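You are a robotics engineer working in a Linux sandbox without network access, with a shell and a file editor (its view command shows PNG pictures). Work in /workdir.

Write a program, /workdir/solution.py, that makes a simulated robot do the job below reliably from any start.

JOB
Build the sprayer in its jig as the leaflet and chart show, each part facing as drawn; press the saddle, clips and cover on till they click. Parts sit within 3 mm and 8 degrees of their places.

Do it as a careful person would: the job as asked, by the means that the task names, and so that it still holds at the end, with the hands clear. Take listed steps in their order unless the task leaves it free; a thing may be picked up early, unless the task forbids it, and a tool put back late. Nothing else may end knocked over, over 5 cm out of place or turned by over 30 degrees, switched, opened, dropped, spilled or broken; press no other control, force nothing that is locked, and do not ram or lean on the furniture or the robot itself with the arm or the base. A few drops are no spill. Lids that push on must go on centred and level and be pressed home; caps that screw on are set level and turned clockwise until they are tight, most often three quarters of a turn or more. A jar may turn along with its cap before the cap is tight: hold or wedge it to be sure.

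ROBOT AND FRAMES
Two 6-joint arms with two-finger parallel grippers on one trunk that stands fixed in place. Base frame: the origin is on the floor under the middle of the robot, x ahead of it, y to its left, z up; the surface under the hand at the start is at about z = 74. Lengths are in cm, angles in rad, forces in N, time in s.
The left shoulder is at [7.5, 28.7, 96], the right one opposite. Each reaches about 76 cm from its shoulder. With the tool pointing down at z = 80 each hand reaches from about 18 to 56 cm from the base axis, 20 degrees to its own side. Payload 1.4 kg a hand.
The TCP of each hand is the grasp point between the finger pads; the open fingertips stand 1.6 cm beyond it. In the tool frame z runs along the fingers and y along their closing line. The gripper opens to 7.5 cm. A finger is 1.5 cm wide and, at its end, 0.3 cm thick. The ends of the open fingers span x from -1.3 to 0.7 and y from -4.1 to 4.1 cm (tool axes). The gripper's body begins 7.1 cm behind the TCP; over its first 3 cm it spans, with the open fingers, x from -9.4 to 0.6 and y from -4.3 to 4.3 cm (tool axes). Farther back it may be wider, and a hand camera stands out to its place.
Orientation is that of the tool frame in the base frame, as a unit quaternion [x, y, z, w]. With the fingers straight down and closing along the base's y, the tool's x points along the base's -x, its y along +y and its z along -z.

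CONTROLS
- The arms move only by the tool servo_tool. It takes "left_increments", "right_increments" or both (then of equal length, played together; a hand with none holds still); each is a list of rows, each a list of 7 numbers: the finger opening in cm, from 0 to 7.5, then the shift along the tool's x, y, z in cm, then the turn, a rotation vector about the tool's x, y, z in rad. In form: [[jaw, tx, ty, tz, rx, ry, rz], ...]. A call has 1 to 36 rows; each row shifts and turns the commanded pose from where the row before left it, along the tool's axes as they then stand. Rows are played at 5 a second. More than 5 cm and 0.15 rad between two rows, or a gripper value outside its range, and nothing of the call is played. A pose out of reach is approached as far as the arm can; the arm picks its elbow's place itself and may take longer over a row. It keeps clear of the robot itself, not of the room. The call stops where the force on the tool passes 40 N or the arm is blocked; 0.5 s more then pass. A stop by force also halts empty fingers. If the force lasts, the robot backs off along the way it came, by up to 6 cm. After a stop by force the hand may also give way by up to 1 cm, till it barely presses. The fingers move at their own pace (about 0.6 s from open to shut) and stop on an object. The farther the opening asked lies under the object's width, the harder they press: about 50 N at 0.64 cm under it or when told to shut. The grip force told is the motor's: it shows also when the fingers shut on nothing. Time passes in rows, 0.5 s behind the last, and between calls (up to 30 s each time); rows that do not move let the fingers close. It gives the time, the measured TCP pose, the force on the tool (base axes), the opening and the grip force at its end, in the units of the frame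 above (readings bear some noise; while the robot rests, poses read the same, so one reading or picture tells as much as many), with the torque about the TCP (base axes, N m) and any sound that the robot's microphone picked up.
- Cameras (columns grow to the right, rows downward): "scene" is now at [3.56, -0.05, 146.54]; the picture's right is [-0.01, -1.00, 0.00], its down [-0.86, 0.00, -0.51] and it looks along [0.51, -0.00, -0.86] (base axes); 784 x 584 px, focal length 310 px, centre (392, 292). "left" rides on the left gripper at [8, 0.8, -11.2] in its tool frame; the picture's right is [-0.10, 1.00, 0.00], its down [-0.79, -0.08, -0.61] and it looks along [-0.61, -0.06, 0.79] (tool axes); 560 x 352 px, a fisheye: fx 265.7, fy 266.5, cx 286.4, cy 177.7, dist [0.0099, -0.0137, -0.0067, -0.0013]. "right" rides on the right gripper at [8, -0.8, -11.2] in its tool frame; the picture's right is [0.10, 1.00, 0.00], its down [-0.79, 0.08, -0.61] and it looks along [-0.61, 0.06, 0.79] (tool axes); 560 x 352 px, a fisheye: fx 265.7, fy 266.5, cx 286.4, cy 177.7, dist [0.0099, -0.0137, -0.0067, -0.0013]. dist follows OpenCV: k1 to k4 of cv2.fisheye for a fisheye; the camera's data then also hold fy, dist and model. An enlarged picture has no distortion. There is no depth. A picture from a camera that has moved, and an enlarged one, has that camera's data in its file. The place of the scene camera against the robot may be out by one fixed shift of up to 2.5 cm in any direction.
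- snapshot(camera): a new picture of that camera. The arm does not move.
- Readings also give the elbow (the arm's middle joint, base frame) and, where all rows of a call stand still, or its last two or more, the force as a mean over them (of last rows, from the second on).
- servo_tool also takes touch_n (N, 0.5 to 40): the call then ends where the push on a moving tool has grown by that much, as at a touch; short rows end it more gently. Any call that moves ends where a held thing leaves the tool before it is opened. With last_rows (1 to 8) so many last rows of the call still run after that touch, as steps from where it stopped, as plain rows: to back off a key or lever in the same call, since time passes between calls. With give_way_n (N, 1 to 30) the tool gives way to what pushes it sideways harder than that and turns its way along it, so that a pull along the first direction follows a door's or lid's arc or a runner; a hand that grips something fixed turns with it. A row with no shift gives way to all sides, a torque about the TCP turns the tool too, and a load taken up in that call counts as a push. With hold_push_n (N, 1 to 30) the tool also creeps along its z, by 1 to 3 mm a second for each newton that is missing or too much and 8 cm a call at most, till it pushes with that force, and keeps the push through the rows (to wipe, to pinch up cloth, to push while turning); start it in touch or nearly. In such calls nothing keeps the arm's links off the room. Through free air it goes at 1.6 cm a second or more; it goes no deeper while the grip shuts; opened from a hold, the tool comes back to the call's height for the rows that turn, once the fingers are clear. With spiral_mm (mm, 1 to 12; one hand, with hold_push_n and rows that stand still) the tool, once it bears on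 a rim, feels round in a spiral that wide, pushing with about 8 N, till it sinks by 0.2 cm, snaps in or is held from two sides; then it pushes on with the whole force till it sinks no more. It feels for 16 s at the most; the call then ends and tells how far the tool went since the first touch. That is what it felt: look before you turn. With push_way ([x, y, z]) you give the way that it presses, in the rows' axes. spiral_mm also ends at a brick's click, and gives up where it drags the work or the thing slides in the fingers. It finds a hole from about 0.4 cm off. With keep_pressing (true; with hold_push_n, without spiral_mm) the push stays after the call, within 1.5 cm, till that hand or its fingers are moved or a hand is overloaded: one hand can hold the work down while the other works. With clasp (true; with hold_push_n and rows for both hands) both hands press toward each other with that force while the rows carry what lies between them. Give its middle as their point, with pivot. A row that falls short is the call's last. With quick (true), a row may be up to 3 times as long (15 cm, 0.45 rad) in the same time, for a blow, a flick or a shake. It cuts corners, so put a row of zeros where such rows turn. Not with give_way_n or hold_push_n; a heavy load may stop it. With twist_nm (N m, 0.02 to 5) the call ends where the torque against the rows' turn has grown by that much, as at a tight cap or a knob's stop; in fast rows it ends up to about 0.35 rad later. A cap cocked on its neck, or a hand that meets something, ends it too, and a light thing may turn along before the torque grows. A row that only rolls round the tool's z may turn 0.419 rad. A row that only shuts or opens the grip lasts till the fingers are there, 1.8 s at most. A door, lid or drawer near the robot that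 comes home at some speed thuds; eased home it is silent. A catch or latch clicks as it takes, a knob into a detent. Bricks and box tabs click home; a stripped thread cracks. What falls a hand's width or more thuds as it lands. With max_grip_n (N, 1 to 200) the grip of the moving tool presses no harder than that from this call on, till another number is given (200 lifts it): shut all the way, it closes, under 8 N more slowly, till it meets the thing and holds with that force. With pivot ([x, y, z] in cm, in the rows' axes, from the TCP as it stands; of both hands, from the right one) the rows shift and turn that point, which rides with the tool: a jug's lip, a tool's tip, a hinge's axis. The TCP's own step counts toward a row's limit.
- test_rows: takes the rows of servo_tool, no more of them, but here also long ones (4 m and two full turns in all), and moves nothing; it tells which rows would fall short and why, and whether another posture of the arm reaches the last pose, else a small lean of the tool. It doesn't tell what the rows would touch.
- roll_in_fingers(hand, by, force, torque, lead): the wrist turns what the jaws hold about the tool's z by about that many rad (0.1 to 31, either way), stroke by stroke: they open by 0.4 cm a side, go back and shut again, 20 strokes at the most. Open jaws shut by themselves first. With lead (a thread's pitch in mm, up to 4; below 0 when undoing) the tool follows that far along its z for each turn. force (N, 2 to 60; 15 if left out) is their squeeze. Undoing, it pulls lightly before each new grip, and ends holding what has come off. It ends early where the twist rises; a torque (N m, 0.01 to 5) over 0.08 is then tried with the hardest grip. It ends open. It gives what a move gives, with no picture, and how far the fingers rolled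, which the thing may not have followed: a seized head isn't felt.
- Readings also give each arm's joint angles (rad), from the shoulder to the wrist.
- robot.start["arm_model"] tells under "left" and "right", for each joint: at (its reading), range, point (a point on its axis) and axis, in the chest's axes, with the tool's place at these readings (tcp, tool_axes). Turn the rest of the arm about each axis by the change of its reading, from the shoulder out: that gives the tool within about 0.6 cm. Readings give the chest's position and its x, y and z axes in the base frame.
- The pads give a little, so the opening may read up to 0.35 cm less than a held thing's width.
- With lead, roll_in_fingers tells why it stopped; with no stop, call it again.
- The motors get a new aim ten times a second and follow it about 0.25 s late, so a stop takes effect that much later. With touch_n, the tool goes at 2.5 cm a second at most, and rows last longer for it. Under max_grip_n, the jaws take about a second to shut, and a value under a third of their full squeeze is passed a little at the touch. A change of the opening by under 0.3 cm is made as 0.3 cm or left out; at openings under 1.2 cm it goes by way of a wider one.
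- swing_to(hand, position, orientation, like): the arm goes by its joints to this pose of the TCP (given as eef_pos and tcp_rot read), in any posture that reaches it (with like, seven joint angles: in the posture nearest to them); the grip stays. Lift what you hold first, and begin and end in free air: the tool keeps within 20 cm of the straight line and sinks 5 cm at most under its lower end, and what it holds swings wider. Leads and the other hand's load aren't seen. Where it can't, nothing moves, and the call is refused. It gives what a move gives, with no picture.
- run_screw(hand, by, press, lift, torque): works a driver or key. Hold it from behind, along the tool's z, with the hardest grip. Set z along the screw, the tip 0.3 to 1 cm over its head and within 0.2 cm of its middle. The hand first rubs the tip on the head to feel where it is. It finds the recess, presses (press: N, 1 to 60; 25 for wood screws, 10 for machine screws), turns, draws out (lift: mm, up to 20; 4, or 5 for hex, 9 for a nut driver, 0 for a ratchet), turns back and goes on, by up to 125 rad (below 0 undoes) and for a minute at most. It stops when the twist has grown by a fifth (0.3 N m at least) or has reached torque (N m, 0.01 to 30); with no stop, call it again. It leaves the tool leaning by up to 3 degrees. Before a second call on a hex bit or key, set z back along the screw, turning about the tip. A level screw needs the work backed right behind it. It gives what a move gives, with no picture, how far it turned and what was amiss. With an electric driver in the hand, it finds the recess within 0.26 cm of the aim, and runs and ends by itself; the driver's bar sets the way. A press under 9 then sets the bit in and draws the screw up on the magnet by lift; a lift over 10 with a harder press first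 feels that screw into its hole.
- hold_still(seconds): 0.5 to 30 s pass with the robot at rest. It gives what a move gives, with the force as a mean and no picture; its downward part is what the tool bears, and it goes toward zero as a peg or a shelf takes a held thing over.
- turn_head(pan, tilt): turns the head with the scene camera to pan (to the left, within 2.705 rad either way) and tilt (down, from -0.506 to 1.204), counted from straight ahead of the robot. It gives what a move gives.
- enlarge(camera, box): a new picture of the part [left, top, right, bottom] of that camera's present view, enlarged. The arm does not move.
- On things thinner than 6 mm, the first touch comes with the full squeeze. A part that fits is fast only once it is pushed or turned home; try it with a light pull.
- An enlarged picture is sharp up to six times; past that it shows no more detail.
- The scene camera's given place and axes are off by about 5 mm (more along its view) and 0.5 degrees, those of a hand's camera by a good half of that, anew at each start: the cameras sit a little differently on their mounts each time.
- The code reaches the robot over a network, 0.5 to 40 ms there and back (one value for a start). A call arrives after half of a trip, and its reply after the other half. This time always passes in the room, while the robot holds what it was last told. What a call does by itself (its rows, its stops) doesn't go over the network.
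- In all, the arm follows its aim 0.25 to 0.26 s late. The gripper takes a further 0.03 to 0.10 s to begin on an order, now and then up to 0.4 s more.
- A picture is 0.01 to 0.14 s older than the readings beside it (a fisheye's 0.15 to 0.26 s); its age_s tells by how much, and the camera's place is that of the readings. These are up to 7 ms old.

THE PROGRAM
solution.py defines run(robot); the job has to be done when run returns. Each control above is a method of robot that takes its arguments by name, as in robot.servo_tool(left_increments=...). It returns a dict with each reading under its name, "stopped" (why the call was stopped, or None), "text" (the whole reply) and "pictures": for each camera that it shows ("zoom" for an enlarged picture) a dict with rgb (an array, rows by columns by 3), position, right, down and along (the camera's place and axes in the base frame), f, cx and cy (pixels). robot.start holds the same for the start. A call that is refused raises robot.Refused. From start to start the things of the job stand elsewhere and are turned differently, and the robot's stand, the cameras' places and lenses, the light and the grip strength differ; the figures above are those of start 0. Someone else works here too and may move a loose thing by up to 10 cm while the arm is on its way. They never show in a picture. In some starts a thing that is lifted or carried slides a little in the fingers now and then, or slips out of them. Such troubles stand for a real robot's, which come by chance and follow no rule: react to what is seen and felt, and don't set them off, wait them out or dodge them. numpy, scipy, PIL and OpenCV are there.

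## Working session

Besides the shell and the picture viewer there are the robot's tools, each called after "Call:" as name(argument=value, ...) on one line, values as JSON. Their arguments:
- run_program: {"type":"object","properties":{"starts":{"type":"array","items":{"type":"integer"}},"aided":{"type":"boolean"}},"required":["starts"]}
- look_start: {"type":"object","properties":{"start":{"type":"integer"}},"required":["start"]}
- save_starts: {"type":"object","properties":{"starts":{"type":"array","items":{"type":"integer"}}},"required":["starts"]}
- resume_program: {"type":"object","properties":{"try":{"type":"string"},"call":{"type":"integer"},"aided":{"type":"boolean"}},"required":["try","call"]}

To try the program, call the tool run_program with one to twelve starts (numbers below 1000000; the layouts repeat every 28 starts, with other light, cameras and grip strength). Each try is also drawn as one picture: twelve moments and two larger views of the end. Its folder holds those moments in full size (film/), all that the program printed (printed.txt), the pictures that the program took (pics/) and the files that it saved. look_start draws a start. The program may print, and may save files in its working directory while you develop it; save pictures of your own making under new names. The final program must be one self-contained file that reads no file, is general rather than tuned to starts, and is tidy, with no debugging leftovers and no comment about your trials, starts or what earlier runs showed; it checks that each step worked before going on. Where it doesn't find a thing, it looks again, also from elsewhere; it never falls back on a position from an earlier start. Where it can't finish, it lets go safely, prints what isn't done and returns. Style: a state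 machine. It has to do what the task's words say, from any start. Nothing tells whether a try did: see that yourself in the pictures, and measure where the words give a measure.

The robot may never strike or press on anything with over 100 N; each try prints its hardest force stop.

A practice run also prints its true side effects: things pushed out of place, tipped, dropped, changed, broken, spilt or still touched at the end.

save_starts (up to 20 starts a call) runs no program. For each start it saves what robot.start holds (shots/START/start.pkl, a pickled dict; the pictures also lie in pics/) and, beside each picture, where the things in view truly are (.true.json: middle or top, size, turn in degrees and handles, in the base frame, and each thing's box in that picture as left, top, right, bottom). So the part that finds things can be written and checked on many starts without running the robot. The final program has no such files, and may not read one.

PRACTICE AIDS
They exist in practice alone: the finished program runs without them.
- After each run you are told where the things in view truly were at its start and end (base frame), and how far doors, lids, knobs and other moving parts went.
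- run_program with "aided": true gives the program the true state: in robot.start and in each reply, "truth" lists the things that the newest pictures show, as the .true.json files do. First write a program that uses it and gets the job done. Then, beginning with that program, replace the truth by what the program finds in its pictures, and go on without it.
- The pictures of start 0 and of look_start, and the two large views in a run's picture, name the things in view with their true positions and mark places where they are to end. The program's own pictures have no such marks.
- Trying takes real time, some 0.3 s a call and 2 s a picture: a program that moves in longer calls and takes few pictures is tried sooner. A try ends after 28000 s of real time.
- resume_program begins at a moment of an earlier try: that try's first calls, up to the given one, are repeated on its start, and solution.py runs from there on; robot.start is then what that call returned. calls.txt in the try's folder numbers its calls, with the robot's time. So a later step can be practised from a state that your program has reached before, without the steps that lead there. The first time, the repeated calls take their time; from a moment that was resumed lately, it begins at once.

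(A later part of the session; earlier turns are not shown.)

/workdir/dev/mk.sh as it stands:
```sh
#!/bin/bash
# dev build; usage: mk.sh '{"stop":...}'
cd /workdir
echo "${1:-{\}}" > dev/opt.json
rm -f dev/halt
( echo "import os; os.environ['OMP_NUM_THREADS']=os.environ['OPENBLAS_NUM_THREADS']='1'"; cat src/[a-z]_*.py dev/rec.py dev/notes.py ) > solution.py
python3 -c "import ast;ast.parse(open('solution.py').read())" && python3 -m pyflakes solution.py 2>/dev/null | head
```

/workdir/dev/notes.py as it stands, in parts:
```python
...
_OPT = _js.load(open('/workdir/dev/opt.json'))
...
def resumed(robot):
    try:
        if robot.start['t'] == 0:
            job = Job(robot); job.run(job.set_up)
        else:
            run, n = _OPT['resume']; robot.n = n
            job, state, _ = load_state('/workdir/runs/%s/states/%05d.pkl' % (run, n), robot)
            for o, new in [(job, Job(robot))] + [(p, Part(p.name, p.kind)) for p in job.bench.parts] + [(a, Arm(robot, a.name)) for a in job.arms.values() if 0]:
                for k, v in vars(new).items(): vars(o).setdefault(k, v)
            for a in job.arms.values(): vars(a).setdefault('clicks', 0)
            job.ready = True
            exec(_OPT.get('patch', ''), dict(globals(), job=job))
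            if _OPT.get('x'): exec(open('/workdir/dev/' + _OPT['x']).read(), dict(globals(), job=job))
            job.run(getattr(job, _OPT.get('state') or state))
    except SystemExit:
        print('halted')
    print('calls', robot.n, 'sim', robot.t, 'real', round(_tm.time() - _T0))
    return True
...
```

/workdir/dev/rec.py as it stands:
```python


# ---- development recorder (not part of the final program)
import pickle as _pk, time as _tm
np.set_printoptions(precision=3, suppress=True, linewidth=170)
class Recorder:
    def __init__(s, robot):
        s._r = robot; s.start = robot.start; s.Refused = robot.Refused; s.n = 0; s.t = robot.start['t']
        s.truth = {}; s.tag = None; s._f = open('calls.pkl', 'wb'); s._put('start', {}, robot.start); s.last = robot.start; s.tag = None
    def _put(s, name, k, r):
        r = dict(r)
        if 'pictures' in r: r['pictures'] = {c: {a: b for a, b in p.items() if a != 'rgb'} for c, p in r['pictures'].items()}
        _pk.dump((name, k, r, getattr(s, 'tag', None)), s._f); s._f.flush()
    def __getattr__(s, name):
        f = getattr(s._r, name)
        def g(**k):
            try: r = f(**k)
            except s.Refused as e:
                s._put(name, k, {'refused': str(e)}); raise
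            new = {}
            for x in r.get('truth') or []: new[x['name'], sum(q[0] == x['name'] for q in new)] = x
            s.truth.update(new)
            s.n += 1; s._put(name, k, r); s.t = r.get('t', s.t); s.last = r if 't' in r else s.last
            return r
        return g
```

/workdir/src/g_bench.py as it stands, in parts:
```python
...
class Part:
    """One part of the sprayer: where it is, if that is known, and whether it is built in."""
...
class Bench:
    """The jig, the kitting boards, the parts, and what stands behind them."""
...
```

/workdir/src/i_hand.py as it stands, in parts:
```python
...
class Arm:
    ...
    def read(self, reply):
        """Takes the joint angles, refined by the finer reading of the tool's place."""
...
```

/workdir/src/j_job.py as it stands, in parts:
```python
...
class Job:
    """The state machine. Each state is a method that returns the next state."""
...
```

```bash
cd /workdir; python3 - <<'E'
import re
s=open('dev/notes.py').read()
a=s.index("            for o, new in [(job, Job(robot))]")
b=s.index("            exec(_OPT.get('patch'")
s=s[:a]+"""            _arm = globals()['Arm']; globals()['Arm'] = lambda *a: None
            fresh = Job(robot); globals()['Arm'] = _arm
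            for o, new in [(job, fresh), (job.bench, Bench())] + [(p, Part(p.name, p.kind)) for p in job.bench.parts]:
                for k, v in vars(new).items(): vars(o).setdefault(k, v)
"""+s[b:]
open('dev/notes.py','w').write(s)
E
dev/mk.sh '{}'; cat src/f_finder.py
```

```text
# ---------------------------------------------------------------- height maps

class Relief:
    """The height of some things over a grid in the base frame."""
    CELL = 0.1
    LOW, HIGH = np.array([10.0, -80.0]), np.array([95.0, 80.0])

    def __init__(self, things=()):
        self.height = np.full(np.round((self.HIGH - self.LOW) / self.CELL).astype(int), TABLE_Z, np.float32)
        self.grown = {}
        for solid, T in things:
            for piece in solid.pieces:
                self.add(piece, T)

    def add(self, piece, T):
        corners = apply(T, piece.corners)
        low, high = self.cells(corners.min(0)), self.cells(corners.max(0)) + 1
        x, y = ((np.arange(low[i], high[i]) * self.CELL + self.LOW[i]).astype(np.float32) for i in (0, 1))
        normals = piece.normals @ T[:3, :3].T
        top, bottom = corners[:, 2].max(), -1e3
        for (a, b, c), d in zip(normals.tolist(), (piece.offsets + normals @ T[:3, 3] + 0.02).tolist()):
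            level = (d - a * x[:, None] - b * y) / (c if abs(c) > 1e-3 else math.copysign(1e-3, c))
            top, bottom = (top, np.maximum(bottom, level)) if math.copysign(1, c) < 0 else (np.minimum(top, level), bottom)
        patch = self.height[low[0]:high[0], low[1]:high[1]]
        np.maximum(patch, np.where(top >= bottom, top, 0), out=patch)

    def cells(self, points):
        index = np.rint((points[..., :2] - self.LOW) / self.CELL).astype(int)
        return np.clip(index, 0, np.array(self.height.shape) - 1)

    def under(self, points, margin=0.0):
        """The greatest height within a margin of each point; the least, for a margin below zero."""
        if margin and margin not in self.grown:
            side = 2 * round(abs(margin) / self.CELL) + 1
            shape = cv2.getStructuringElement(cv2.MORPH_ELLIPSE if side < 16 else cv2.MORPH_RECT, (side, side))
            self.grown[margin] = (cv2.dilate if margin > 0 else cv2.erode)(self.height, shape)
        index = self.cells(points)
        return self.grown.get(margin, self.height)[index[..., 0], index[..., 1]]

    def sunk(self, points, margin=0.0):
        """How deep the deepest of each set of points lies under the surface."""
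        return (self.under(points, margin) - points[..., 2]).max(-1)


# ---------------------------------------------------------------- finding the large things

class Plan:
    """A view redrawn as a map of the table's top."""
    CELL = 0.4

    def __init__(self, view, level=TABLE_Z + 0.8):
        self.x, self.y = (np.arange(Relief.LOW[i], Relief.HIGH[i], self.CELL) for i in (0, 1))
        self.view, self.level = view, level
        points = np.stack([*np.meshgrid(self.x, self.y, indexing='ij'), np.full((len(self.x), len(self.y)), level)], -1)
        small = view.whole(5.5)
        pixels = small.project(points)
        self.seen = small.shows(pixels, 0)
        self.colours = small.colours(pixels)
        u, v = chroma(self.colours)
        self.table = self.seen & (likeness(self.colours, PAINT['table']) > 0.3) & (v > 0.12)
        self.plain = (self.seen & (np.hypot(u, v) < 0.22) & (self.colours.mean(2) > 0.16)).astype(np.float32)

    def cells(self, points):
        return (points[..., :2] - Relief.LOW) / self.CELL

    def cover(self, mask, solid, T, value=1):
        """Paints what a thing hides of the map."""
        for piece in solid.pieces:
            flat = self.cells(self.view.on_level(self.view.project(apply(T, piece.corners)), self.level))
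            cv2.fillConvexPoly(mask, cv2.convexHull(np.rint(flat[:, ::-1] * 8).astype(np.int32)), value, shift=3)
        return mask

    def guesses(self, solid, z, yaws, taken, count):
        """The poses, best first, in which a solid's outline fits a plain patch that is not yet taken."""
        half = math.ceil(np.linalg.norm(solid.corners[:, :2], axis=1).max() / self.CELL) + 5
        evidence = np.where(taken, 0, np.where(self.table, -1, self.plain)).astype(np.float32)
        body = np.where(taken, -1, evidence).astype(np.float32)
        upright = np.zeros((2 * half + 1, 2 * half + 1), np.float32)
        for piece in solid.pieces:
            flat = np.rint((piece.corners[:, 1::-1] / self.CELL + half) * 8).astype(np.int32)
            cv2.fillConvexPoly(upright, cv2.convexHull(flat), 1, shift=3)
        found = []
        for yaw in yaws:
            inside = cv2.warpAffine(upright, cv2.getRotationMatrix2D((half, half), yaw / DEG, 1), upright.shape)
            border = cv2.dilate(inside, np.ones((7, 7))) - inside
            score = (cv2.filter2D(body, -1, inside / inside.sum()) - cv2.filter2D(evidence, -1, border / border.sum()))
            for _ in range(2):
                i, j = np.unravel_index(score.argmax(), score.shape)
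                found.append((score[i, j], pose(rz(yaw), (self.x[i], self.y[j], z))))
                score[max(0, i - 20):i + 20, max(0, j - 20):j + 20] = -9
        chosen = []
        for score, T in sorted(found, key=lambda f: -f[0]):
            if score > 0.6 and all(norm(T[:3, 3] - S[:3, 3]) > 4 or T[:3, 0] @ S[:3, 0] < 0.95 for S in chosen):
                chosen.append(T)
        return chosen[:count]

    def find(self, solid, z, yaws, taken, others, info):
        """Fits, best first, of a large thing that lies on the table."""
        fits = []
        for T in self.guesses(solid, z, yaws, taken, 4):
            view = self.view.around(apply(T, solid.middle), solid.radius + 3)
            view.others = others
            rough = fit_pose(solid, T, [view], info, reach=0.8, search=2.5, most=350)
            fits.append(fit_pose(solid, rough.T, [view], info, reach=0.3, mean=T, most=500))
        return sorted(fits, key=lambda fit: -fit.score)


# ---------------------------------------------------------------- finding the small parts

def spots(view, paint, where):
    """The places, clearest first, at which a view of about 10 pixels a cm shows a patch of this paint."""
    mask = (likeness(view.smooth(0.8), paint) > 0.55).astype(np.float32)
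    share = cv2.GaussianBlur(mask, (0, 0), 4.5) + 0.2 * cv2.GaussianBlur(mask, (0, 0), 12)
    rows, columns = np.nonzero((share > 0.2) & (share == cv2.dilate(share, np.ones((15, 15)))))
    order = np.argsort(-share[rows, columns])
    points = view.on_level(np.c_[columns, rows][order], TABLE_Z + 1.3)
    return points[where(points)]


class Patch:
    """A small picture of a place, and how much better than the background each paint explains it."""

    def __init__(self, kind, view, point, span=2.0):
        self.kind, self.solid = kind, kind.solid
        self.view = view = view.around(point, span * kind.reach + 0.3, 88)
        self.rays = view.rays(view.pixels())
        _, behind, _ = cast(view.others, view.T[:3, 3], self.rays.reshape(-1, 3))
        behind, colours = behind.reshape(88, 88), view.smooth(0.4)
        explained = np.zeros((88, 88), np.float32)
        for paint in np.unique(behind):
            explained[behind == paint] = likeness(colours[behind == paint], paint)
        self.likes = {paint: likeness(colours, paint).astype(np.float32)
                      for paint in set(self.solid.paints) - {PAINT['any']}}
        self.gains = {paint: np.log((0.08 + like) / (0.08 + 0.8 * explained)) for paint, like in self.likes.items()}
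        self.spare = self.likes[kind.paint] * (1 - explained)

    def paints(self, T, rays):
        return cast([(self.solid, T)], self.view.T[:3, 3], rays.reshape(-1, 3))[1].reshape(rays.shape[:2])

    def slide(self, T):
        """The evidence for a pose when it is shifted to where it fits best, and the shifted pose."""
        middle = self.view.on_level(np.full(2, 43.5), T[2, 3])
        paints = self.paints(pose(T[:3, :3], middle), self.rays[22:66, 22:66])
        score = sum(cv2.matchTemplate(gain, (paints == paint).astype(np.float32), cv2.TM_CCORR)
                    for paint, gain in self.gains.items())
        row, column = np.unravel_index(score.argmax(), score.shape)
        return score[row, column], pose(T[:3, :3], self.view.on_level(np.array([column, row]) + 21.5, T[2, 3]))

    def judge(self, T):
        """The evidence for a pose, and from 0 to 1 how well the colours fit with none left over round it."""
        paints = self.paints(T, self.rays)
        masks = {paint: paints == paint for paint in self.likes if (paints == paint).any()}
        if not masks:
            return 0.0, 0.0
        inside = (paints > 0).astype(np.uint8)
        border = cv2.dilate(inside, np.ones((13, 13))) > cv2.dilate(inside, np.ones((3, 3)))
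        share = np.average([self.likes[paint][mask].mean() for paint, mask in masks.items()],
                           weights=[mask.sum() ** 0.7 for mask in masks.values()])
        return (sum(self.gains[paint][mask].sum() for paint, mask in masks.items()),
                share * max(0.0, 1 - 1.5 * self.spare[border].mean()))

    def likely_poses(self, ground, count):
        """The best few poses that differ clearly, each leaned as far as that helps."""
        floor = ground.under(self.view.on_level(np.full(2, 43.5), TABLE_Z + 1.5))
        trials = [self.slide(shifted(T, floor * EZ)) for T in self.kind.ways_to_lie()]
        trials.sort(key=lambda trial: -trial[0] * (1 + 0.04 * (trial[1][2, 2] > 0.7)))
        chosen = []
        for score, T in trials:
            if len(chosen) < count and score > max(30, 0.65 * trials[0][0]):
                if all(self.kind.apart(T, other)[1] > 0.7 for _, other in chosen):
                    chosen.append((score, T))
        for score, T in chosen:
            yield T
            leaned = T
            for angle in (0.35, 0.2, 0.2):
                turned = [self.slide(pose(turn(way * angle * axis) @ leaned[:3, :3], T[:3, 3]))
                          for axis in np.eye(3) for way in (-1, 1)]
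                score, leaned = max(turned + [(score, leaned)], key=lambda trial: trial[0])
            if self.kind.levelled(leaned)[1] > 0.1:
                yield leaned


def settled(solid, T, eye, ground):
    """The pose moved along the line of sight till the solid rests on the ground."""
    ray = unit(T[:3, 3] - eye)
    for _ in range(3):
        T = shifted(T, ray * ground.sunk(apply(T, solid.corners), -0.4) / ray[2])
    return T


Sighting = namedtuple('Sighting', 'quality T')
FLIPS = pose([np.eye(3), rz(np.pi), rx(np.pi), ry(np.pi)])


def resting_fit(kind, T, view, ground, height_error, search=0.0):
    """The part's pose near T, lying flat unless it clearly leans, and how well its edges fit."""
    solid, eye = kind.solid, view.T[:3, 3]
    T = settled(solid, T, eye, ground)
    free = fit_pose(solid, T, [view], spread((0.6, 0.6, 0.2 + height_error), 0.2), 0.35, search=search, most=300)
    T, lean = kind.levelled(free.T)
    if lean > 0.3:
        return free
    flat = fit_pose(solid, settled(solid, T, eye, ground), [view],
                    spread((0.4, 0.4, height_error), (0.006, 0.006, 0.2)), 0.2, most=300)
    return flat if flat.score > free.score - 0.07 or lean < 0.06 else free


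def sight(kind, view, point, ground, height_error, expected=None):
    """The best explanation of what lies at a point as a part of this kind; in doubt it lies upright."""
    close = view.around(point, 2 * kind.reach + 1)
    fits = [] if expected is None else [resting_fit(kind, expected, close, ground, height_error, 0.8)]
    fits += [resting_fit(kind, T, close, ground, height_error) for T in Patch(kind, view, point).likely_poses(ground, 3)]
    if not fits:
        return Sighting(0.0, None)
    best = max(fits, key=lambda fit: fit.score)
    fits += [best._replace(T=best.T @ flip) for flip in FLIPS[1:] if kind.thin]
    patch = Patch(kind, view, best.T[:3, 3], 1.3)
    rated = []
    for fit in fits:
        evidence, agreement = patch.judge(fit.T)
        bias = (1 + 0.04 * (fit.T[2, 2] > 0.7)) * (1 - 0.03 * (kind.levelled(fit.T)[1] > 0.1))
        bias *= 1 + 0.08 * (expected is not None and kind.apart(fit.T, expected)[1] < 0.3)
        rated.append((max(evidence, 0) * (0.6 + 0.4 * fit.score) * bias, Sighting(fit.score * agreement, fit.T)))
    return max(rated, key=lambda entry: entry[0])[1]


def find_parts(kinds, view, ground, where, known):
    """The best sighting for each of these kinds, no two in one place; None where there is none."""
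    sightings, small = [], view.whole(10.5)
    for kind in dict.fromkeys(kinds):
        points = spots(small, kind.paint, where)[:40]
        ranked = sorted(((Patch(kind, view, point).spare[32:56, 32:56].mean(), point) for point in points),
                        key=lambda entry: -entry[0])
        tried = []
        for spare, point in ranked:
            if spare > 0.02 and len(tried) < 7 and all(norm(point - p) > 0.6 * kind.solid.radius for p in tried):
                tried.append(point)
                sightings.append((kind, sight(kind, view, point, ground, 0.05)))
    found, taken = [None] * len(kinds), list(known)
    for kind, (quality, T) in sorted(sightings, key=lambda s: -s[1].quality):
        free = [i for i, other in enumerate(kinds) if other is kind and found[i] is None]
        if free and quality > 0.15 and not any(overlap(kind.solid, T, *other) for other in taken):
            found[free[0]] = Sighting(quality, T)
            taken.append((kind.solid, T))
    return found


def overlap(a, A, b, B):
    """Whether two small solids would be in one place."""
    def inside(solid, T, other, S):
        points = apply(inv(S) @ T, np.vstack([solid.middles, (solid.corners + solid.middle) / 2]))
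        return (((points > other.lo - 0.1) & (points < other.hi + 0.1)).all(1)).mean() > 0.25
    return inside(a, A, b, B) or inside(b, B, a, A)
```

Call:
run_program(starts=[0,1,3], aided=true)

```text
start 0: the program ran to its end; ended at 1368 s after 969 calls; force stops 0; side effects: none; picture: runs/024_start0/film.png
truly, at the start (base frame, cm): lower shell middle [58.9, 27.9, 75.8], turned -93.0 degrees; pump motor middle [39.7, 12.3, 75.3], turned 53.0 degrees; water pump middle [33.3, 13.5, 75.7], turned -171.0 degrees; inline filter middle [36.4, 18.2, 75.7], turned -15.0 degrees; inlet valve middle [34.3, 42.0, 75.6], turned -11.0 degrees; lamp board middle [35.7, 30.0, 76.4], turned -90.0 degrees; brass jet middle [35.4, 5.6, 74.8], turned -95.0 degrees; battery cell middle [34.0, 0.0, 74.9], turned -122.0 degrees; control board middle [38.4, -33.2, 76.1], turned -84.0 degrees; charging board middle [41.6, -39.1, 76.1], turned -84.0 degrees; trigger switch middle [57.8, -20.0, 75.1], turned -51.0 degrees; motor saddle middle [42.4, 43.7, 74.6], turned -127.0 degrees; cell clip middle [35.8, -19.1, 74.6], turned 64.0 degrees; cell clip middle [33.2, -10.8, 74.6], turned 110.0 degrees; vented cover middle [56.7, -34.3, 75.3], turned -92.0 degrees; kitting board middle [38.3, 27.5, 75.0], turned -90.0 degrees
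truly, at the end (base frame, cm): lower shell middle [50.8, -3.0, 77.3], turned -91.0 degrees; pump motor middle [56.8, 3.3, 78.0], turned -91.0 degrees; water pump middle [56.8, -1.2, 78.1], turned -91.0 degrees; inline filter middle [56.8, -5.4, 78.0], turned -91.0 degrees; inlet valve middle [56.0, -9.0, 78.2], turned -91.0 degrees; lamp board middle [56.7, -11.0, 78.0], turned -90.0 degrees; brass jet middle [56.6, -12.8, 77.9], turned -91.0 degrees; battery cell middle [47.7, 4.6, 78.2], turned -91.0 degrees; control board middle [47.8, -2.1, 78.0], turned -91.0 degrees; charging board middle [42.7, 1.8, 78.0], turned -91.0 degrees; trigger switch middle [53.0, 1.0, 78.3], turned -91.0 degrees; motor saddle middle [35.3, 10.7, 74.6], turned -119.0 degrees; cell clip middle [46.2, 4.6, 78.5], turned 90.0 degrees; cell clip middle [49.2, 4.5, 78.5], turned 91.0 degrees; vented cover middle [56.7, -34.3, 75.3], turned -92.0 degrees; kitting board middle [38.7, -37.7, 75.0], turned -83.0 degrees
Not done: motor saddle, vented cover
calls 969 sim 1368.4 real 1462

start 1: the program ran to its end; ended at 1499 s after 1038 calls; force stops 0; side effects: none; picture: runs/024_start1/film.png
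truly, at the start (base frame, cm): lower shell middle [54.9, 32.3, 75.8], turned -89.0 degrees; pump motor middle [46.1, 49.1, 75.3], turned 149.0 degrees; water pump middle [56.4, 14.1, 76.3], turned -67.0 degrees; inline filter middle [48.6, -1.7, 75.9], turned 55.0 degrees; inlet valve middle [47.4, 17.9, 75.0], turned 177.0 degrees; lamp board middle [35.7, 35.0, 76.4], turned -90.0 degrees; brass jet middle [49.0, 7.3, 75.8], turned 59.0 degrees; battery cell middle [33.1, 3.2, 74.9], turned 6.0 degrees; control board middle [39.4, -25.8, 76.1], turned -88.0 degrees; charging board middle [42.2, -31.9, 76.1], turned -88.0 degrees; trigger switch middle [36.0, -41.4, 75.9], turned -151.0 degrees; motor saddle middle [32.6, 15.0, 74.6], turned 163.0 degrees; cell clip middle [31.8, -9.6, 74.6], turned -127.0 degrees; cell clip middle [30.0, -31.3, 74.6], turned -50.0 degrees; vented cover middle [60.3, -21.6, 75.3], turned 6.0 degrees; kitting board middle [39.5, -30.5, 75.0], turned -88.0 degrees
truly, at the end (base frame, cm): lower shell middle [50.7, 2.0, 77.3], turned -91.0 degrees; pump motor middle [56.7, 8.3, 78.0], turned -91.0 degrees; water pump middle [56.7, 3.7, 78.1], turned -91.0 degrees; inline filter middle [56.6, -0.4, 78.0], turned -91.0 degrees; inlet valve middle [55.9, -4.1, 78.2], turned -91.0 degrees; lamp board middle [56.6, -6.0, 78.0], turned -91.0 degrees; brass jet middle [56.5, -7.8, 77.9], turned -93.0 degrees; battery cell middle [47.6, 9.5, 78.2], turned -91.0 degrees; control board middle [47.7, 2.9, 78.0], turned -91.0 degrees; charging board middle [42.5, 6.8, 78.0], turned -91.0 degrees; trigger switch middle [52.9, 5.9, 78.3], turned -91.0 degrees; motor saddle middle [56.8, 8.6, 78.6], turned 88.0 degrees; cell clip middle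 [46.0, 9.5, 78.5], turned -91.0 degrees; cell clip middle [49.0, 9.5, 78.5], turned 90.0 degrees; vented cover middle [50.7, 2.0, 79.3], turned -90.0 degrees; kitting board middle [38.3, 32.5, 75.0], turned -90.0 degrees
The sprayer is built.
calls 1038 sim 1498.6 real 1548

start 3: the program ran to its end; ended at 340 s after 229 calls; force stops 0; side effects: none; picture: runs/024_start3/film.png
truly, at the start (base frame, cm): lower shell middle [56.0, 19.8, 75.8], turned -97.0 degrees; pump motor middle [49.7, 42.2, 75.3], turned 25.0 degrees; water pump middle [28.3, -9.4, 75.3], turned -134.0 degrees; inline filter middle [63.5, -5.6, 74.9], turned -103.0 degrees; inlet valve middle [37.8, 33.1, 75.5], turned -8.0 degrees; lamp board middle [28.9, 30.3, 76.4], turned -86.0 degrees; brass jet middle [27.6, 33.4, 75.6], turned -21.0 degrees; battery cell middle [45.0, -7.4, 75.9], turned -145.0 degrees; control board middle [33.9, -30.8, 76.1], turned -90.0 degrees; charging board middle [36.5, -36.9, 76.1], turned -90.0 degrees; trigger switch middle [29.9, -54.0, 75.1], turned 134.0 degrees; motor saddle middle [30.2, 8.6, 74.6], turned 171.0 degrees; cell clip middle [26.2, -35.3, 74.6], turned -113.0 degrees; cell clip middle [55.8, -21.6, 74.6], turned 49.0 degrees; vented cover middle [54.1, -36.1, 75.3], turned -89.0 degrees; kitting board middle [33.9, -35.4, 75.0], turned -90.0 degrees
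truly, at the end (base frame, cm): lower shell middle [45.9, -2.9, 77.3], turned -89.0 degrees; pump motor middle [51.7, 3.5, 78.0], turned -89.0 degrees; water pump middle [51.8, -1.1, 78.1], turned -87.0 degrees; inline filter middle [63.5, -5.6, 74.9], turned -103.0 degrees; inlet valve middle [51.2, -8.8, 78.2], turned -90.0 degrees; lamp board middle [28.9, 30.3, 76.4], turned -86.0 degrees; brass jet middle [27.6, 33.4, 75.6], turned -21.0 degrees; battery cell middle [29.2, -0.6, 74.9], turned -47.0 degrees; control board middle [33.9, -30.8, 76.1], turned -90.0 degrees; charging board middle [36.5, -36.9, 76.1], turned -90.0 degrees; trigger switch middle [29.9, -54.0, 75.1], turned 134.0 degrees; motor saddle middle [30.2, 8.6, 74.6], turned 171.0 degrees; cell clip middle [26.2, -35.3, 74.6], turned -113.0 degrees; cell clip middle [55.8, -21.6, 74.6], turned 49.0 degrees; vented cover middle [54.1, -36.1, 75.3], turned -89.0 degrees; kitting board middle [33.9, -35.4, 75.0], turned -90.0 degrees
Not done: inline filter, brass jet, lamp board, trigger switch, battery cell, charging board, control board, far cell clip, near cell clip, motor saddle, vented cover
calls 229 sim 334.0 real 365
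```

```bash
cd /workdir/runs; for r in 024_start0 024_start1 024_start3; do echo == $r; grep -E "FINAL|STOPPED|NO PLAN|REPLY" $r/log.txt | cut -c1-150; grep -E "^[0-9]" $r/log.txt | awk '{print $4}' | sort | uniq -c | tr '\n' ' '; echo; done; tail -30 024_start3/log.txt | cut -c1-170
```

```text
== 024_start0
    FINAL water pump [0.00 0.19 0.04] yaw 1 tilt 0
    FINAL pump motor [0.00 0.10 0.04] yaw 0 tilt 22
    FINAL inlet valve [0.16 0.16 -0.01] yaw 0 tilt 0
    FINAL inline filter [0.14 0.07 0.04] yaw 0 tilt 0
    FINAL brass jet [0.17 0.07 -0.06] yaw 0 tilt 72
    FINAL lamp board [0.14 0.22 0.03] yaw 1 tilt 0
    FINAL trigger switch [0.09 0.10 -0.02] yaw 1 tilt 0
    FINAL battery cell [0.046 0.004 0.033] yaw 1 tilt 9
    FINAL charging board [0.062 0.024 0.083] yaw 1 tilt 0
    FINAL control board [0.10 0.21 0.08] yaw 0 tilt 4
    REPLY 980.10 None ['heard', 'pictures'] ['heard: snap']
    FINAL far cell clip [0.14 0.03 -0.02] yaw 182 tilt 0
    REPLY 1066.50 None ['heard', 'pictures'] ['heard: snap']
    FINAL near cell clip [0.15 0.08 -0.02] yaw 181 tilt 0
     13 accept      14 align      39 approach      24 carry      15 check      39 choose       1 finish      28 grasp      14 insert       4 let_go      40 plan       2 press      10 put_down      24 release      15 relocate      10 search       1 set_up 
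== 024_start1
    FINAL water pump [0.13 0.08 0.04] yaw 0 tilt 0
    FINAL pump motor [0.11 -0.00 0.04] yaw 0 tilt 22
    FINAL inlet valve [0.060 0.064 -0.007] yaw 0 tilt 0
    FINAL inline filter [0.10 0.06 0.04] yaw 0 tilt 48
    FINAL brass jet [0.000 0.069 -0.064] yaw 0 tilt 46
    FINAL lamp board [0.00 0.12 0.03] yaw 0 tilt 3
    FINAL trigger switch [0.057 0.067 -0.017] yaw -1 tilt 0
    FINAL battery cell [0.18 0.16 0.03] yaw 0 tilt 23
    FINAL charging board [0.045 -0.032 0.083] yaw 0 tilt 0
    FINAL control board [0.022 0.065 0.083] yaw 0 tilt 0
    REPLY 972.50 None ['heard', 'pictures'] ['heard: snap']
    FINAL far cell clip [0.17 0.06 -0.02] yaw 181 tilt 0
    REPLY 1188.10 None ['heard', 'pictures'] ['heard: snap']
    FINAL near cell clip [0.048 -0.022 -0.017] yaw 0 tilt 0
    REPLY 1303.40 None ['heard', 'pictures'] ['heard: snap']
    FINAL motor saddle [0.20 0.06 0.04] yaw 178 tilt 0
    REPLY 1481.60 None ['heard', 'pictures'] ['heard: snap']
    FINAL vented cover [0.10 0.07 0.01] yaw 1 tilt 0
     15 accept      18 align      30 approach      27 carry      19 check      31 choose       1 finish      27 grasp      16 insert       2 lay_aside       4 let_go      30 plan       4 press       9 put_down      25 release      14 relocate       1 search       1 set_up 
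== 024_start3
    FINAL water pump [0.10 0.19 0.04] yaw 0 tilt 0
    FINAL pump motor [0.011 -0.003 0.043] yaw -1 tilt 21
    FINAL inlet valve [0.056 0.072 -0.007] yaw -1 tilt 0
    NO PLAN
    NO PLAN
    NO PLAN
      4 accept       4 align       5 approach       5 carry       4 check       8 choose       1 finish       5 grasp       4 insert       8 plan       1 put_down       5 release       1 relocate       2 search       1 set_up 
198 t=312 real=316 insert inlet valve
      step [-0.03 -0.02 0.47] [1.40 -0.50 -0.40]
      step [0.005 -0.036 0.039] [1.20 -1.20 0.30]
    201 held 0.91 [0.009 0.005 -0.017] [0.00 0.20 -0.30] n72 s0.2%
    201 base 0.66 [-0.005 0.059 0.051] [-0.000 0.000 0.000] n158 s-0.0%
    inserted rise 0.00 [0.016 -0.080 -0.003]
201 t=316 real=322 release inlet valve
    released 2.61 [-0.06 0.03 -0.10]
    TRUTH inlet valve [0.056 0.072 -0.007] yaw -1 tilt 0
205 t=322 real=326 check inlet valve
    207 base 0.78 [0.05 0.10 -0.04] [0.00 -0.20 -0.00] n665 s0.0%
    210 base 0.77 [0.06 0.11 0.14] [-0.20 0.00 0.30] n973 s0.1%
    210 placed0 0.87 [0.018 0.045 0.008] [0.60 0.30 -0.20] n241 s1.5%
    CHECK inlet valve 0.05 0.72
210 t=328 real=335 accept inlet valve
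    FINAL inlet valve [0.056 0.072 -0.007] yaw -1 tilt 0
210 t=328 real=335 choose inlet valve
210 t=328 real=335 plan inline filter
    NO PLAN
210 t=328 real=335 search inline filter
    survey: jig [46.57 -2.12] boards [1, -1] missing []
220 t=334 real=351 choose inline filter
220 t=334 real=351 plan inline filter
    NO PLAN
220 t=334 real=351 search inline filter
    survey: jig [46.57 -2.12] boards [1, -1] missing []
229 t=334 real=365 choose inline filter
229 t=334 real=365 plan inline filter
    NO PLAN
229 t=334 real=365 finish inline filter
```

View /workdir/runs/024_start1/film.png

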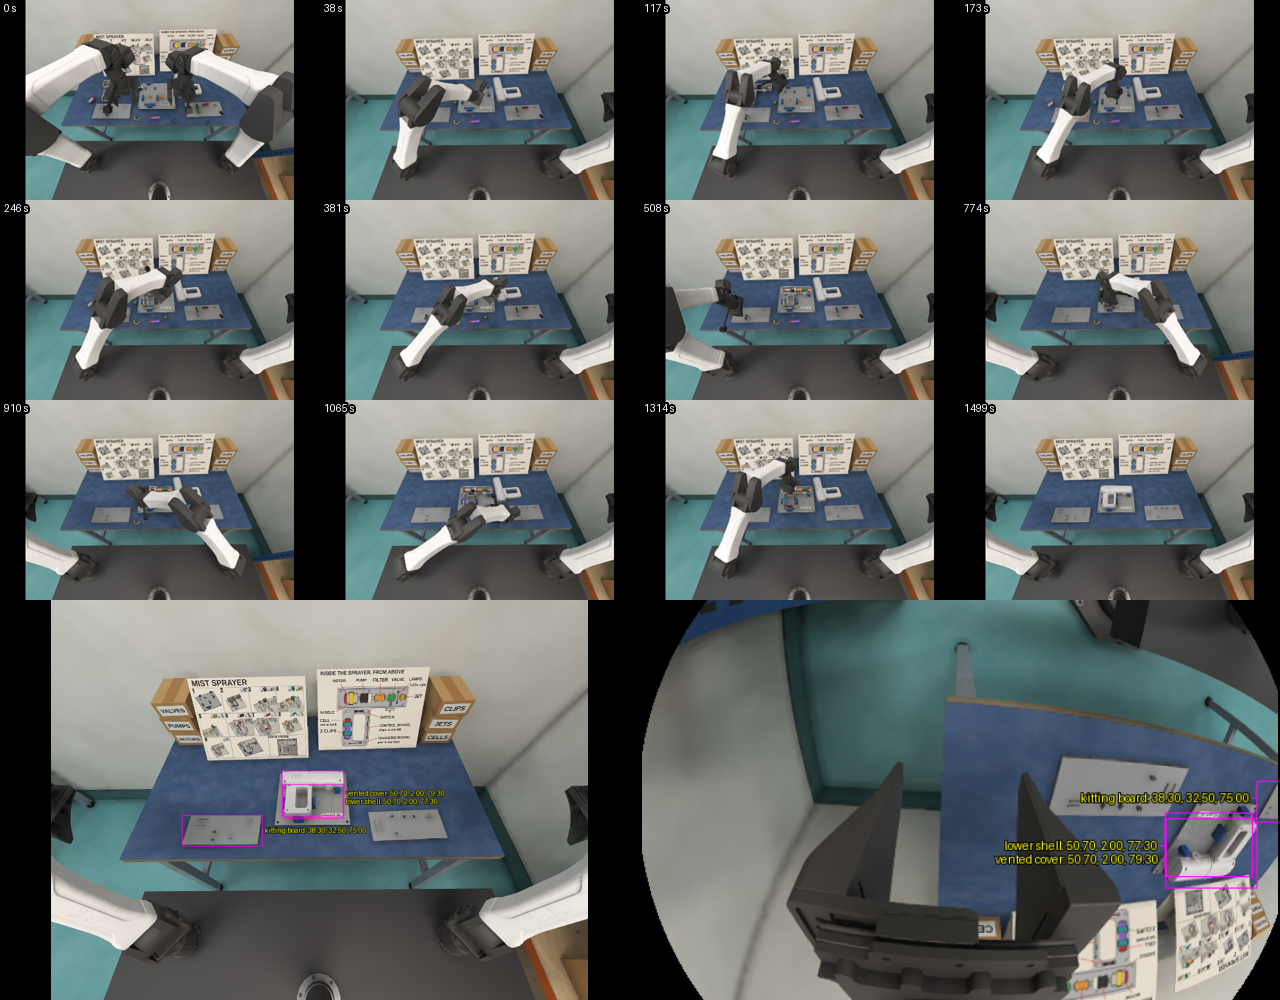

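```bash
cd /workdir/runs; awk '/accept near cell clip/{f=1} f' 024_start0/log.txt | grep -vE "choose|reach" | cut -c1-150 | head -120
```

```text
730 t=1077 real=1187 accept near cell clip
    FINAL near cell clip [0.15 0.08 -0.02] yaw 181 tilt 0
730 t=1077 real=1187 plan motor saddle
    L w3.6 c5.5 [41.94 41.79 75.85] t45 az51 r0 sl27.1 -> [56.74 3.78 80.77] t45 az-91 r0 sl2.7 seat
730 t=1077 real=1188 approach motor saddle
    732 sight 0.51 [-0.34 -0.38 0.09] [0.80 -0.10 0.50]  s-0.3%
    734 sight 0.53 [-0.014 -0.037 -0.002] [-0.30 0.20 0.20]  s-0.1%
737 t=1091 real=1196 grasp motor saddle
    gap 3.25 3.60 F [0.30 -0.40 0.40]
738 t=1092 real=1197 let_go motor saddle
741 t=1096 real=1200 relocate motor saddle
    742 sight 0.52 [-0.09 -0.04 0.05] [0.00 -0.20 -0.70]  s-0.1%
742 t=1096 real=1201 plan motor saddle
    L w3.6 c7.6 [41.49 41.33 75.96] t45 az52 r0 sl27.6 -> [56.74 3.78 80.77] t45 az-91 r0 sl2.7 seat
742 t=1096 real=1201 approach motor saddle
    744 sight 0.49 [0.003 0.087 -0.016] [0.30 -0.00 0.60]  s0.0%
    746 sight 0.52 [0.083 0.015 0.008] [-0.20 0.20 0.30]  s0.1%
752 t=1106 real=1209 grasp motor saddle
    gap 3.25 3.60 F [-0.70 -0.30 -0.30]
753 t=1108 real=1210 let_go motor saddle
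756 t=1112 real=1212 relocate motor saddle
    757 sight 0.51 [-0.10 0.27 0.01] [0.10 -0.20 1.20]  s0.0%
757 t=1112 real=1213 plan motor saddle
    L w3.6 c9.0 [42.36 42.76 76.25] t1 az86 r0 sl11.3 -> [34.83 9.70 76.12] t0 az-120 r0 sl18.2 table
757 t=1112 real=1213 approach motor saddle
    759 sight 0.49 [0.12 0.10 0.06] [-0.40 -0.00 -0.30]  s0.2%
    761 sight 0.34 [0.044 -0.020 0.058] [0.80 0.00 0.20]  s-0.9%
767 t=1124 real=1221 grasp motor saddle
    gap 3.48 3.60 F [-0.10 0.30 0.10]
    770 held 0.69 [0.11 -0.00 -0.13] [0.10 -0.10 -1.00] n224 s-0.7%
770 t=1127 real=1224 carry motor saddle
771 t=1131 real=1227 put_down motor saddle
    772 held 0.65 [-0.003 -0.001 0.003] [-0.00 0.40 0.00] n221 s-0.7%
    down [0.02 -0.01 -0.18 0.00 -0.00 -0.00] [-0.20 -0.40 4.00]
774 t=1135 real=1231 release motor saddle
    released 4.38 [-0.09 0.05 -0.12]
    TRUTH motor saddle [-21.54 6.69 -3.96] yaw -26 tilt 90
778 t=1140 real=1234 relocate motor saddle
    779 sight 0.54 [0.003 0.014 0.003] [0.30 -0.20 0.20]  s0.2%
779 t=1140 real=1235 plan motor saddle
    L w3.6 c4.6 [34.69 9.48 76.16] t38 az61 r0 sl11.8 -> [56.75 3.92 79.65] t53 az-91 r0 sl2.6 seat
779 t=1140 real=1235 approach motor saddle
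    781 sight 0.32 [0.12 0.07 0.07] [-0.10 -0.00 -0.30]  s-1.5%
    783 sight 0.17 [-0.062 0.064 0.050] [0.40 0.50 0.10]  s-0.9%
783 t=1150 real=1242 search motor saddle
    survey: jig [50.42 -4.00] boards [1, -1] missing []
793 t=1155 real=1255 plan motor saddle
    L w3.6 c6.5 [34.50 8.70 76.04] t38 az61 r0 sl11.2 -> [56.75 3.97 80.57] t53 az-91 r0 sl2.5 seat
793 t=1155 real=1256 approach motor saddle
    795 sight 0.35 [-0.13 0.17 0.27] [0.30 0.00 -0.20]  s-1.7%
    797 sight 0.13 [0.025 -0.061 0.066] [0.20 0.40 0.00]  s-1.2%
797 t=1168 real=1262 search motor saddle
    survey: jig [50.42 -4.00] boards [1, -1] missing []
807 t=1173 real=1276 plan motor saddle
    L w3.6 c8.0 [34.94 9.51 75.99] t38 az61 r0 sl11.7 -> [56.75 3.92 79.65] t53 az-91 r0 sl2.6 seat
807 t=1173 real=1276 approach motor saddle
    809 sight 0.35 [-0.12 0.14 0.27] [0.20 0.00 -0.20]  s-1.7%
    811 sight 0.16 [-0.006 -0.006 0.064] [0.30 0.50 -0.00]  s-1.1%
811 t=1185 real=1283 search motor saddle
    survey: jig [50.42 -4.00] boards [1, -1] missing []
821 t=1191 real=1298 plan motor saddle
    L w3.6 c9.0 [35.07 9.75 76.12] t0 az-20 r0 sl18.2 -> [34.83 9.70 76.12] t0 az-120 r0 sl18.2 table
821 t=1191 real=1298 approach motor saddle
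    823 sight 0.51 [-0.16 0.05 0.15] [0.30 0.00 -0.00]  s0.2%
    825 sight 0.44 [-0.20 -0.10 0.02] [0.50 0.20 -0.10]  s-0.6%
826 t=1204 real=1306 grasp motor saddle
    gap 3.46 3.60 F [0.70 0.20 1.30]
    829 held 0.66 [0.03 0.02 -0.09] [-0.10 -0.50 0.90] n218 s-0.6%
829 t=1208 real=1309 carry motor saddle
830 t=1209 real=1310 put_down motor saddle
    831 held 0.71 [0.002 -0.003 -0.002] [-0.10 0.00 -0.00] n217 s-0.6%
    down [0.08 -0.07 -0.19 -0.00 -0.01 0.00] [-1.70 -0.20 4.40]
833 t=1212 real=1313 release motor saddle
    released 4.47 [-0.04 0.09 -0.11]
    TRUTH motor saddle [-21.64 6.79 -3.96] yaw -29 tilt 90
837 t=1218 real=1316 relocate motor saddle
    838 sight 0.53 [-0.030 0.035 -0.015] [0.00 -0.40 -0.20]  s0.3%
838 t=1218 real=1317 plan motor saddle
    L w3.6 c9.0 [34.69 9.81 76.29] t0 az96 r0 sl18.2 -> [34.83 9.70 76.12] t0 az-120 r0 sl18.2 table
838 t=1218 real=1318 approach motor saddle
    840 sight 0.52 [-0.04 0.13 0.00] [0.10 0.00 0.00]  s0.2%
    842 sight 0.40 [0.05 -0.12 0.04] [0.40 0.30 0.10]  s-0.7%
843 t=1223 real=1323 grasp motor saddle
    gap 3.48 3.60 F [0.00 0.20 1.00]
    846 held 0.66 [0.06 0.02 -0.13] [-0.00 -0.40 1.30] n223 s-0.8%
846 t=1227 real=1326 carry motor saddle
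847 t=1228 real=1327 put_down motor saddle
    848 held 0.66 [0.002 -0.001 0.005] [-0.00 0.40 0.00] n219 s-0.8%
    down [0.06 -0.01 -0.18 -0.00 -0.00 -0.00] [-0.60 0.20 3.90]
850 t=1231 real=1330 release motor saddle
    released 4.38 [-0.00 0.15 -0.11]
    TRUTH motor saddle [-21.63 6.69 -3.96] yaw -29 tilt 90
854 t=1237 real=1334 relocate motor saddle
    855 sight 0.55 [-0.024 0.059 0.017] [0.20 -0.10 -0.20]  s0.3%
855 t=1237 real=1335 plan motor saddle
    L w3.6 c9.0 [34.70 9.75 76.31] t0 az98 r0 sl18.2 -> [34.83 9.70 76.12] t0 az-120 r0 sl18.2 table
855 t=1237 real=1336 approach motor saddle
    857 sight 0.50 [-0.034 -0.038 -0.021] [-0.10 -0.00 -0.10]  s0.2%
    859 sight 0.41 [-0.005 -0.036 0.037] [0.60 0.20 0.10]  s-0.6%
865 t=1248 real=1345 grasp motor saddle
    gap 3.46 3.60 F [0.80 -0.10 0.90]
    868 held 0.70 [0.037 0.020 -0.059] [-0.00 -0.50 0.90] n218 s-0.5%
868 t=1251 real=1349 carry motor saddle
869 t=1252 real=1350 put_down motor saddle
    870 held 0.65 [0.003 -0.002 -0.002] [-0.10 0.40 0.00] n216 s-0.5%
    down [0.15 -0.08 -0.17 -0.00 -0.01 0.00] [-3.90 0.90 5.10]
872 t=1255 real=1353 release motor saddle
    released 4.47 [-0.11 0.06 -0.13]
    TRUTH motor saddle [-21.74 6.79 -3.96] yaw -29 tilt 90
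876 t=1260 real=1358 relocate motor saddle
    877 sight 0.54 [-0.061 -0.022 0.013] [0.10 -0.30 -0.20]  s0.3%
877 t=1260 real=1359 plan motor saddle
    L w3.6 c9.0 [34.58 9.77 76.30] t0 az106 r0 sl18.3 -> [34.83 9.70 76.12] t0 az-120 r0 sl18.2 table
877 t=1260 real=1360 approach motor saddle
    879 sight 0.51 [-0.002 0.014 -0.002] [0.00 -0.10 -0.10]  s0.2%
    881 sight 0.42 [-0.006 -0.043 0.030] [0.60 0.30 0.30]  s-0.5%
882 t=1266 real=1366 grasp motor saddle
    gap 3.46 3.60 F [0.40 0.10 0.70]
    885 held 0.70 [-0.002 0.007 -0.078] [-0.00 -0.30 -0.70] n220 s-0.3%
885 t=1270 real=1370 carry motor saddle
```

```bash
cd /workdir; cat dev/ov.py; python3 dev/ov.py 024_start0 3 0.5 734_sight 761_sight 770_held 781_sight 783_sight 779_sight
```

```text
import sys,glob,cv2,numpy as np
from util import sheet
run=glob.glob('/workdir/runs/%s*'%sys.argv[1])[0];cols=int(sys.argv[2]);k=float(sys.argv[3]);ims=[];lab=[]
for a in sys.argv[4:]:
    n,_,w=a.partition('_')
    for f in sorted(glob.glob('%s/ov/%05d_%s*'%(run,int(n),w)))[-1:]:
        ims.append(cv2.resize(cv2.imread(f)[...,::-1],None,fx=k,fy=k,interpolation=cv2.INTER_AREA));lab.append(f.split('/')[-1][:-4].lstrip('0'))
sheet(ims,cols,labels=lab)
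```

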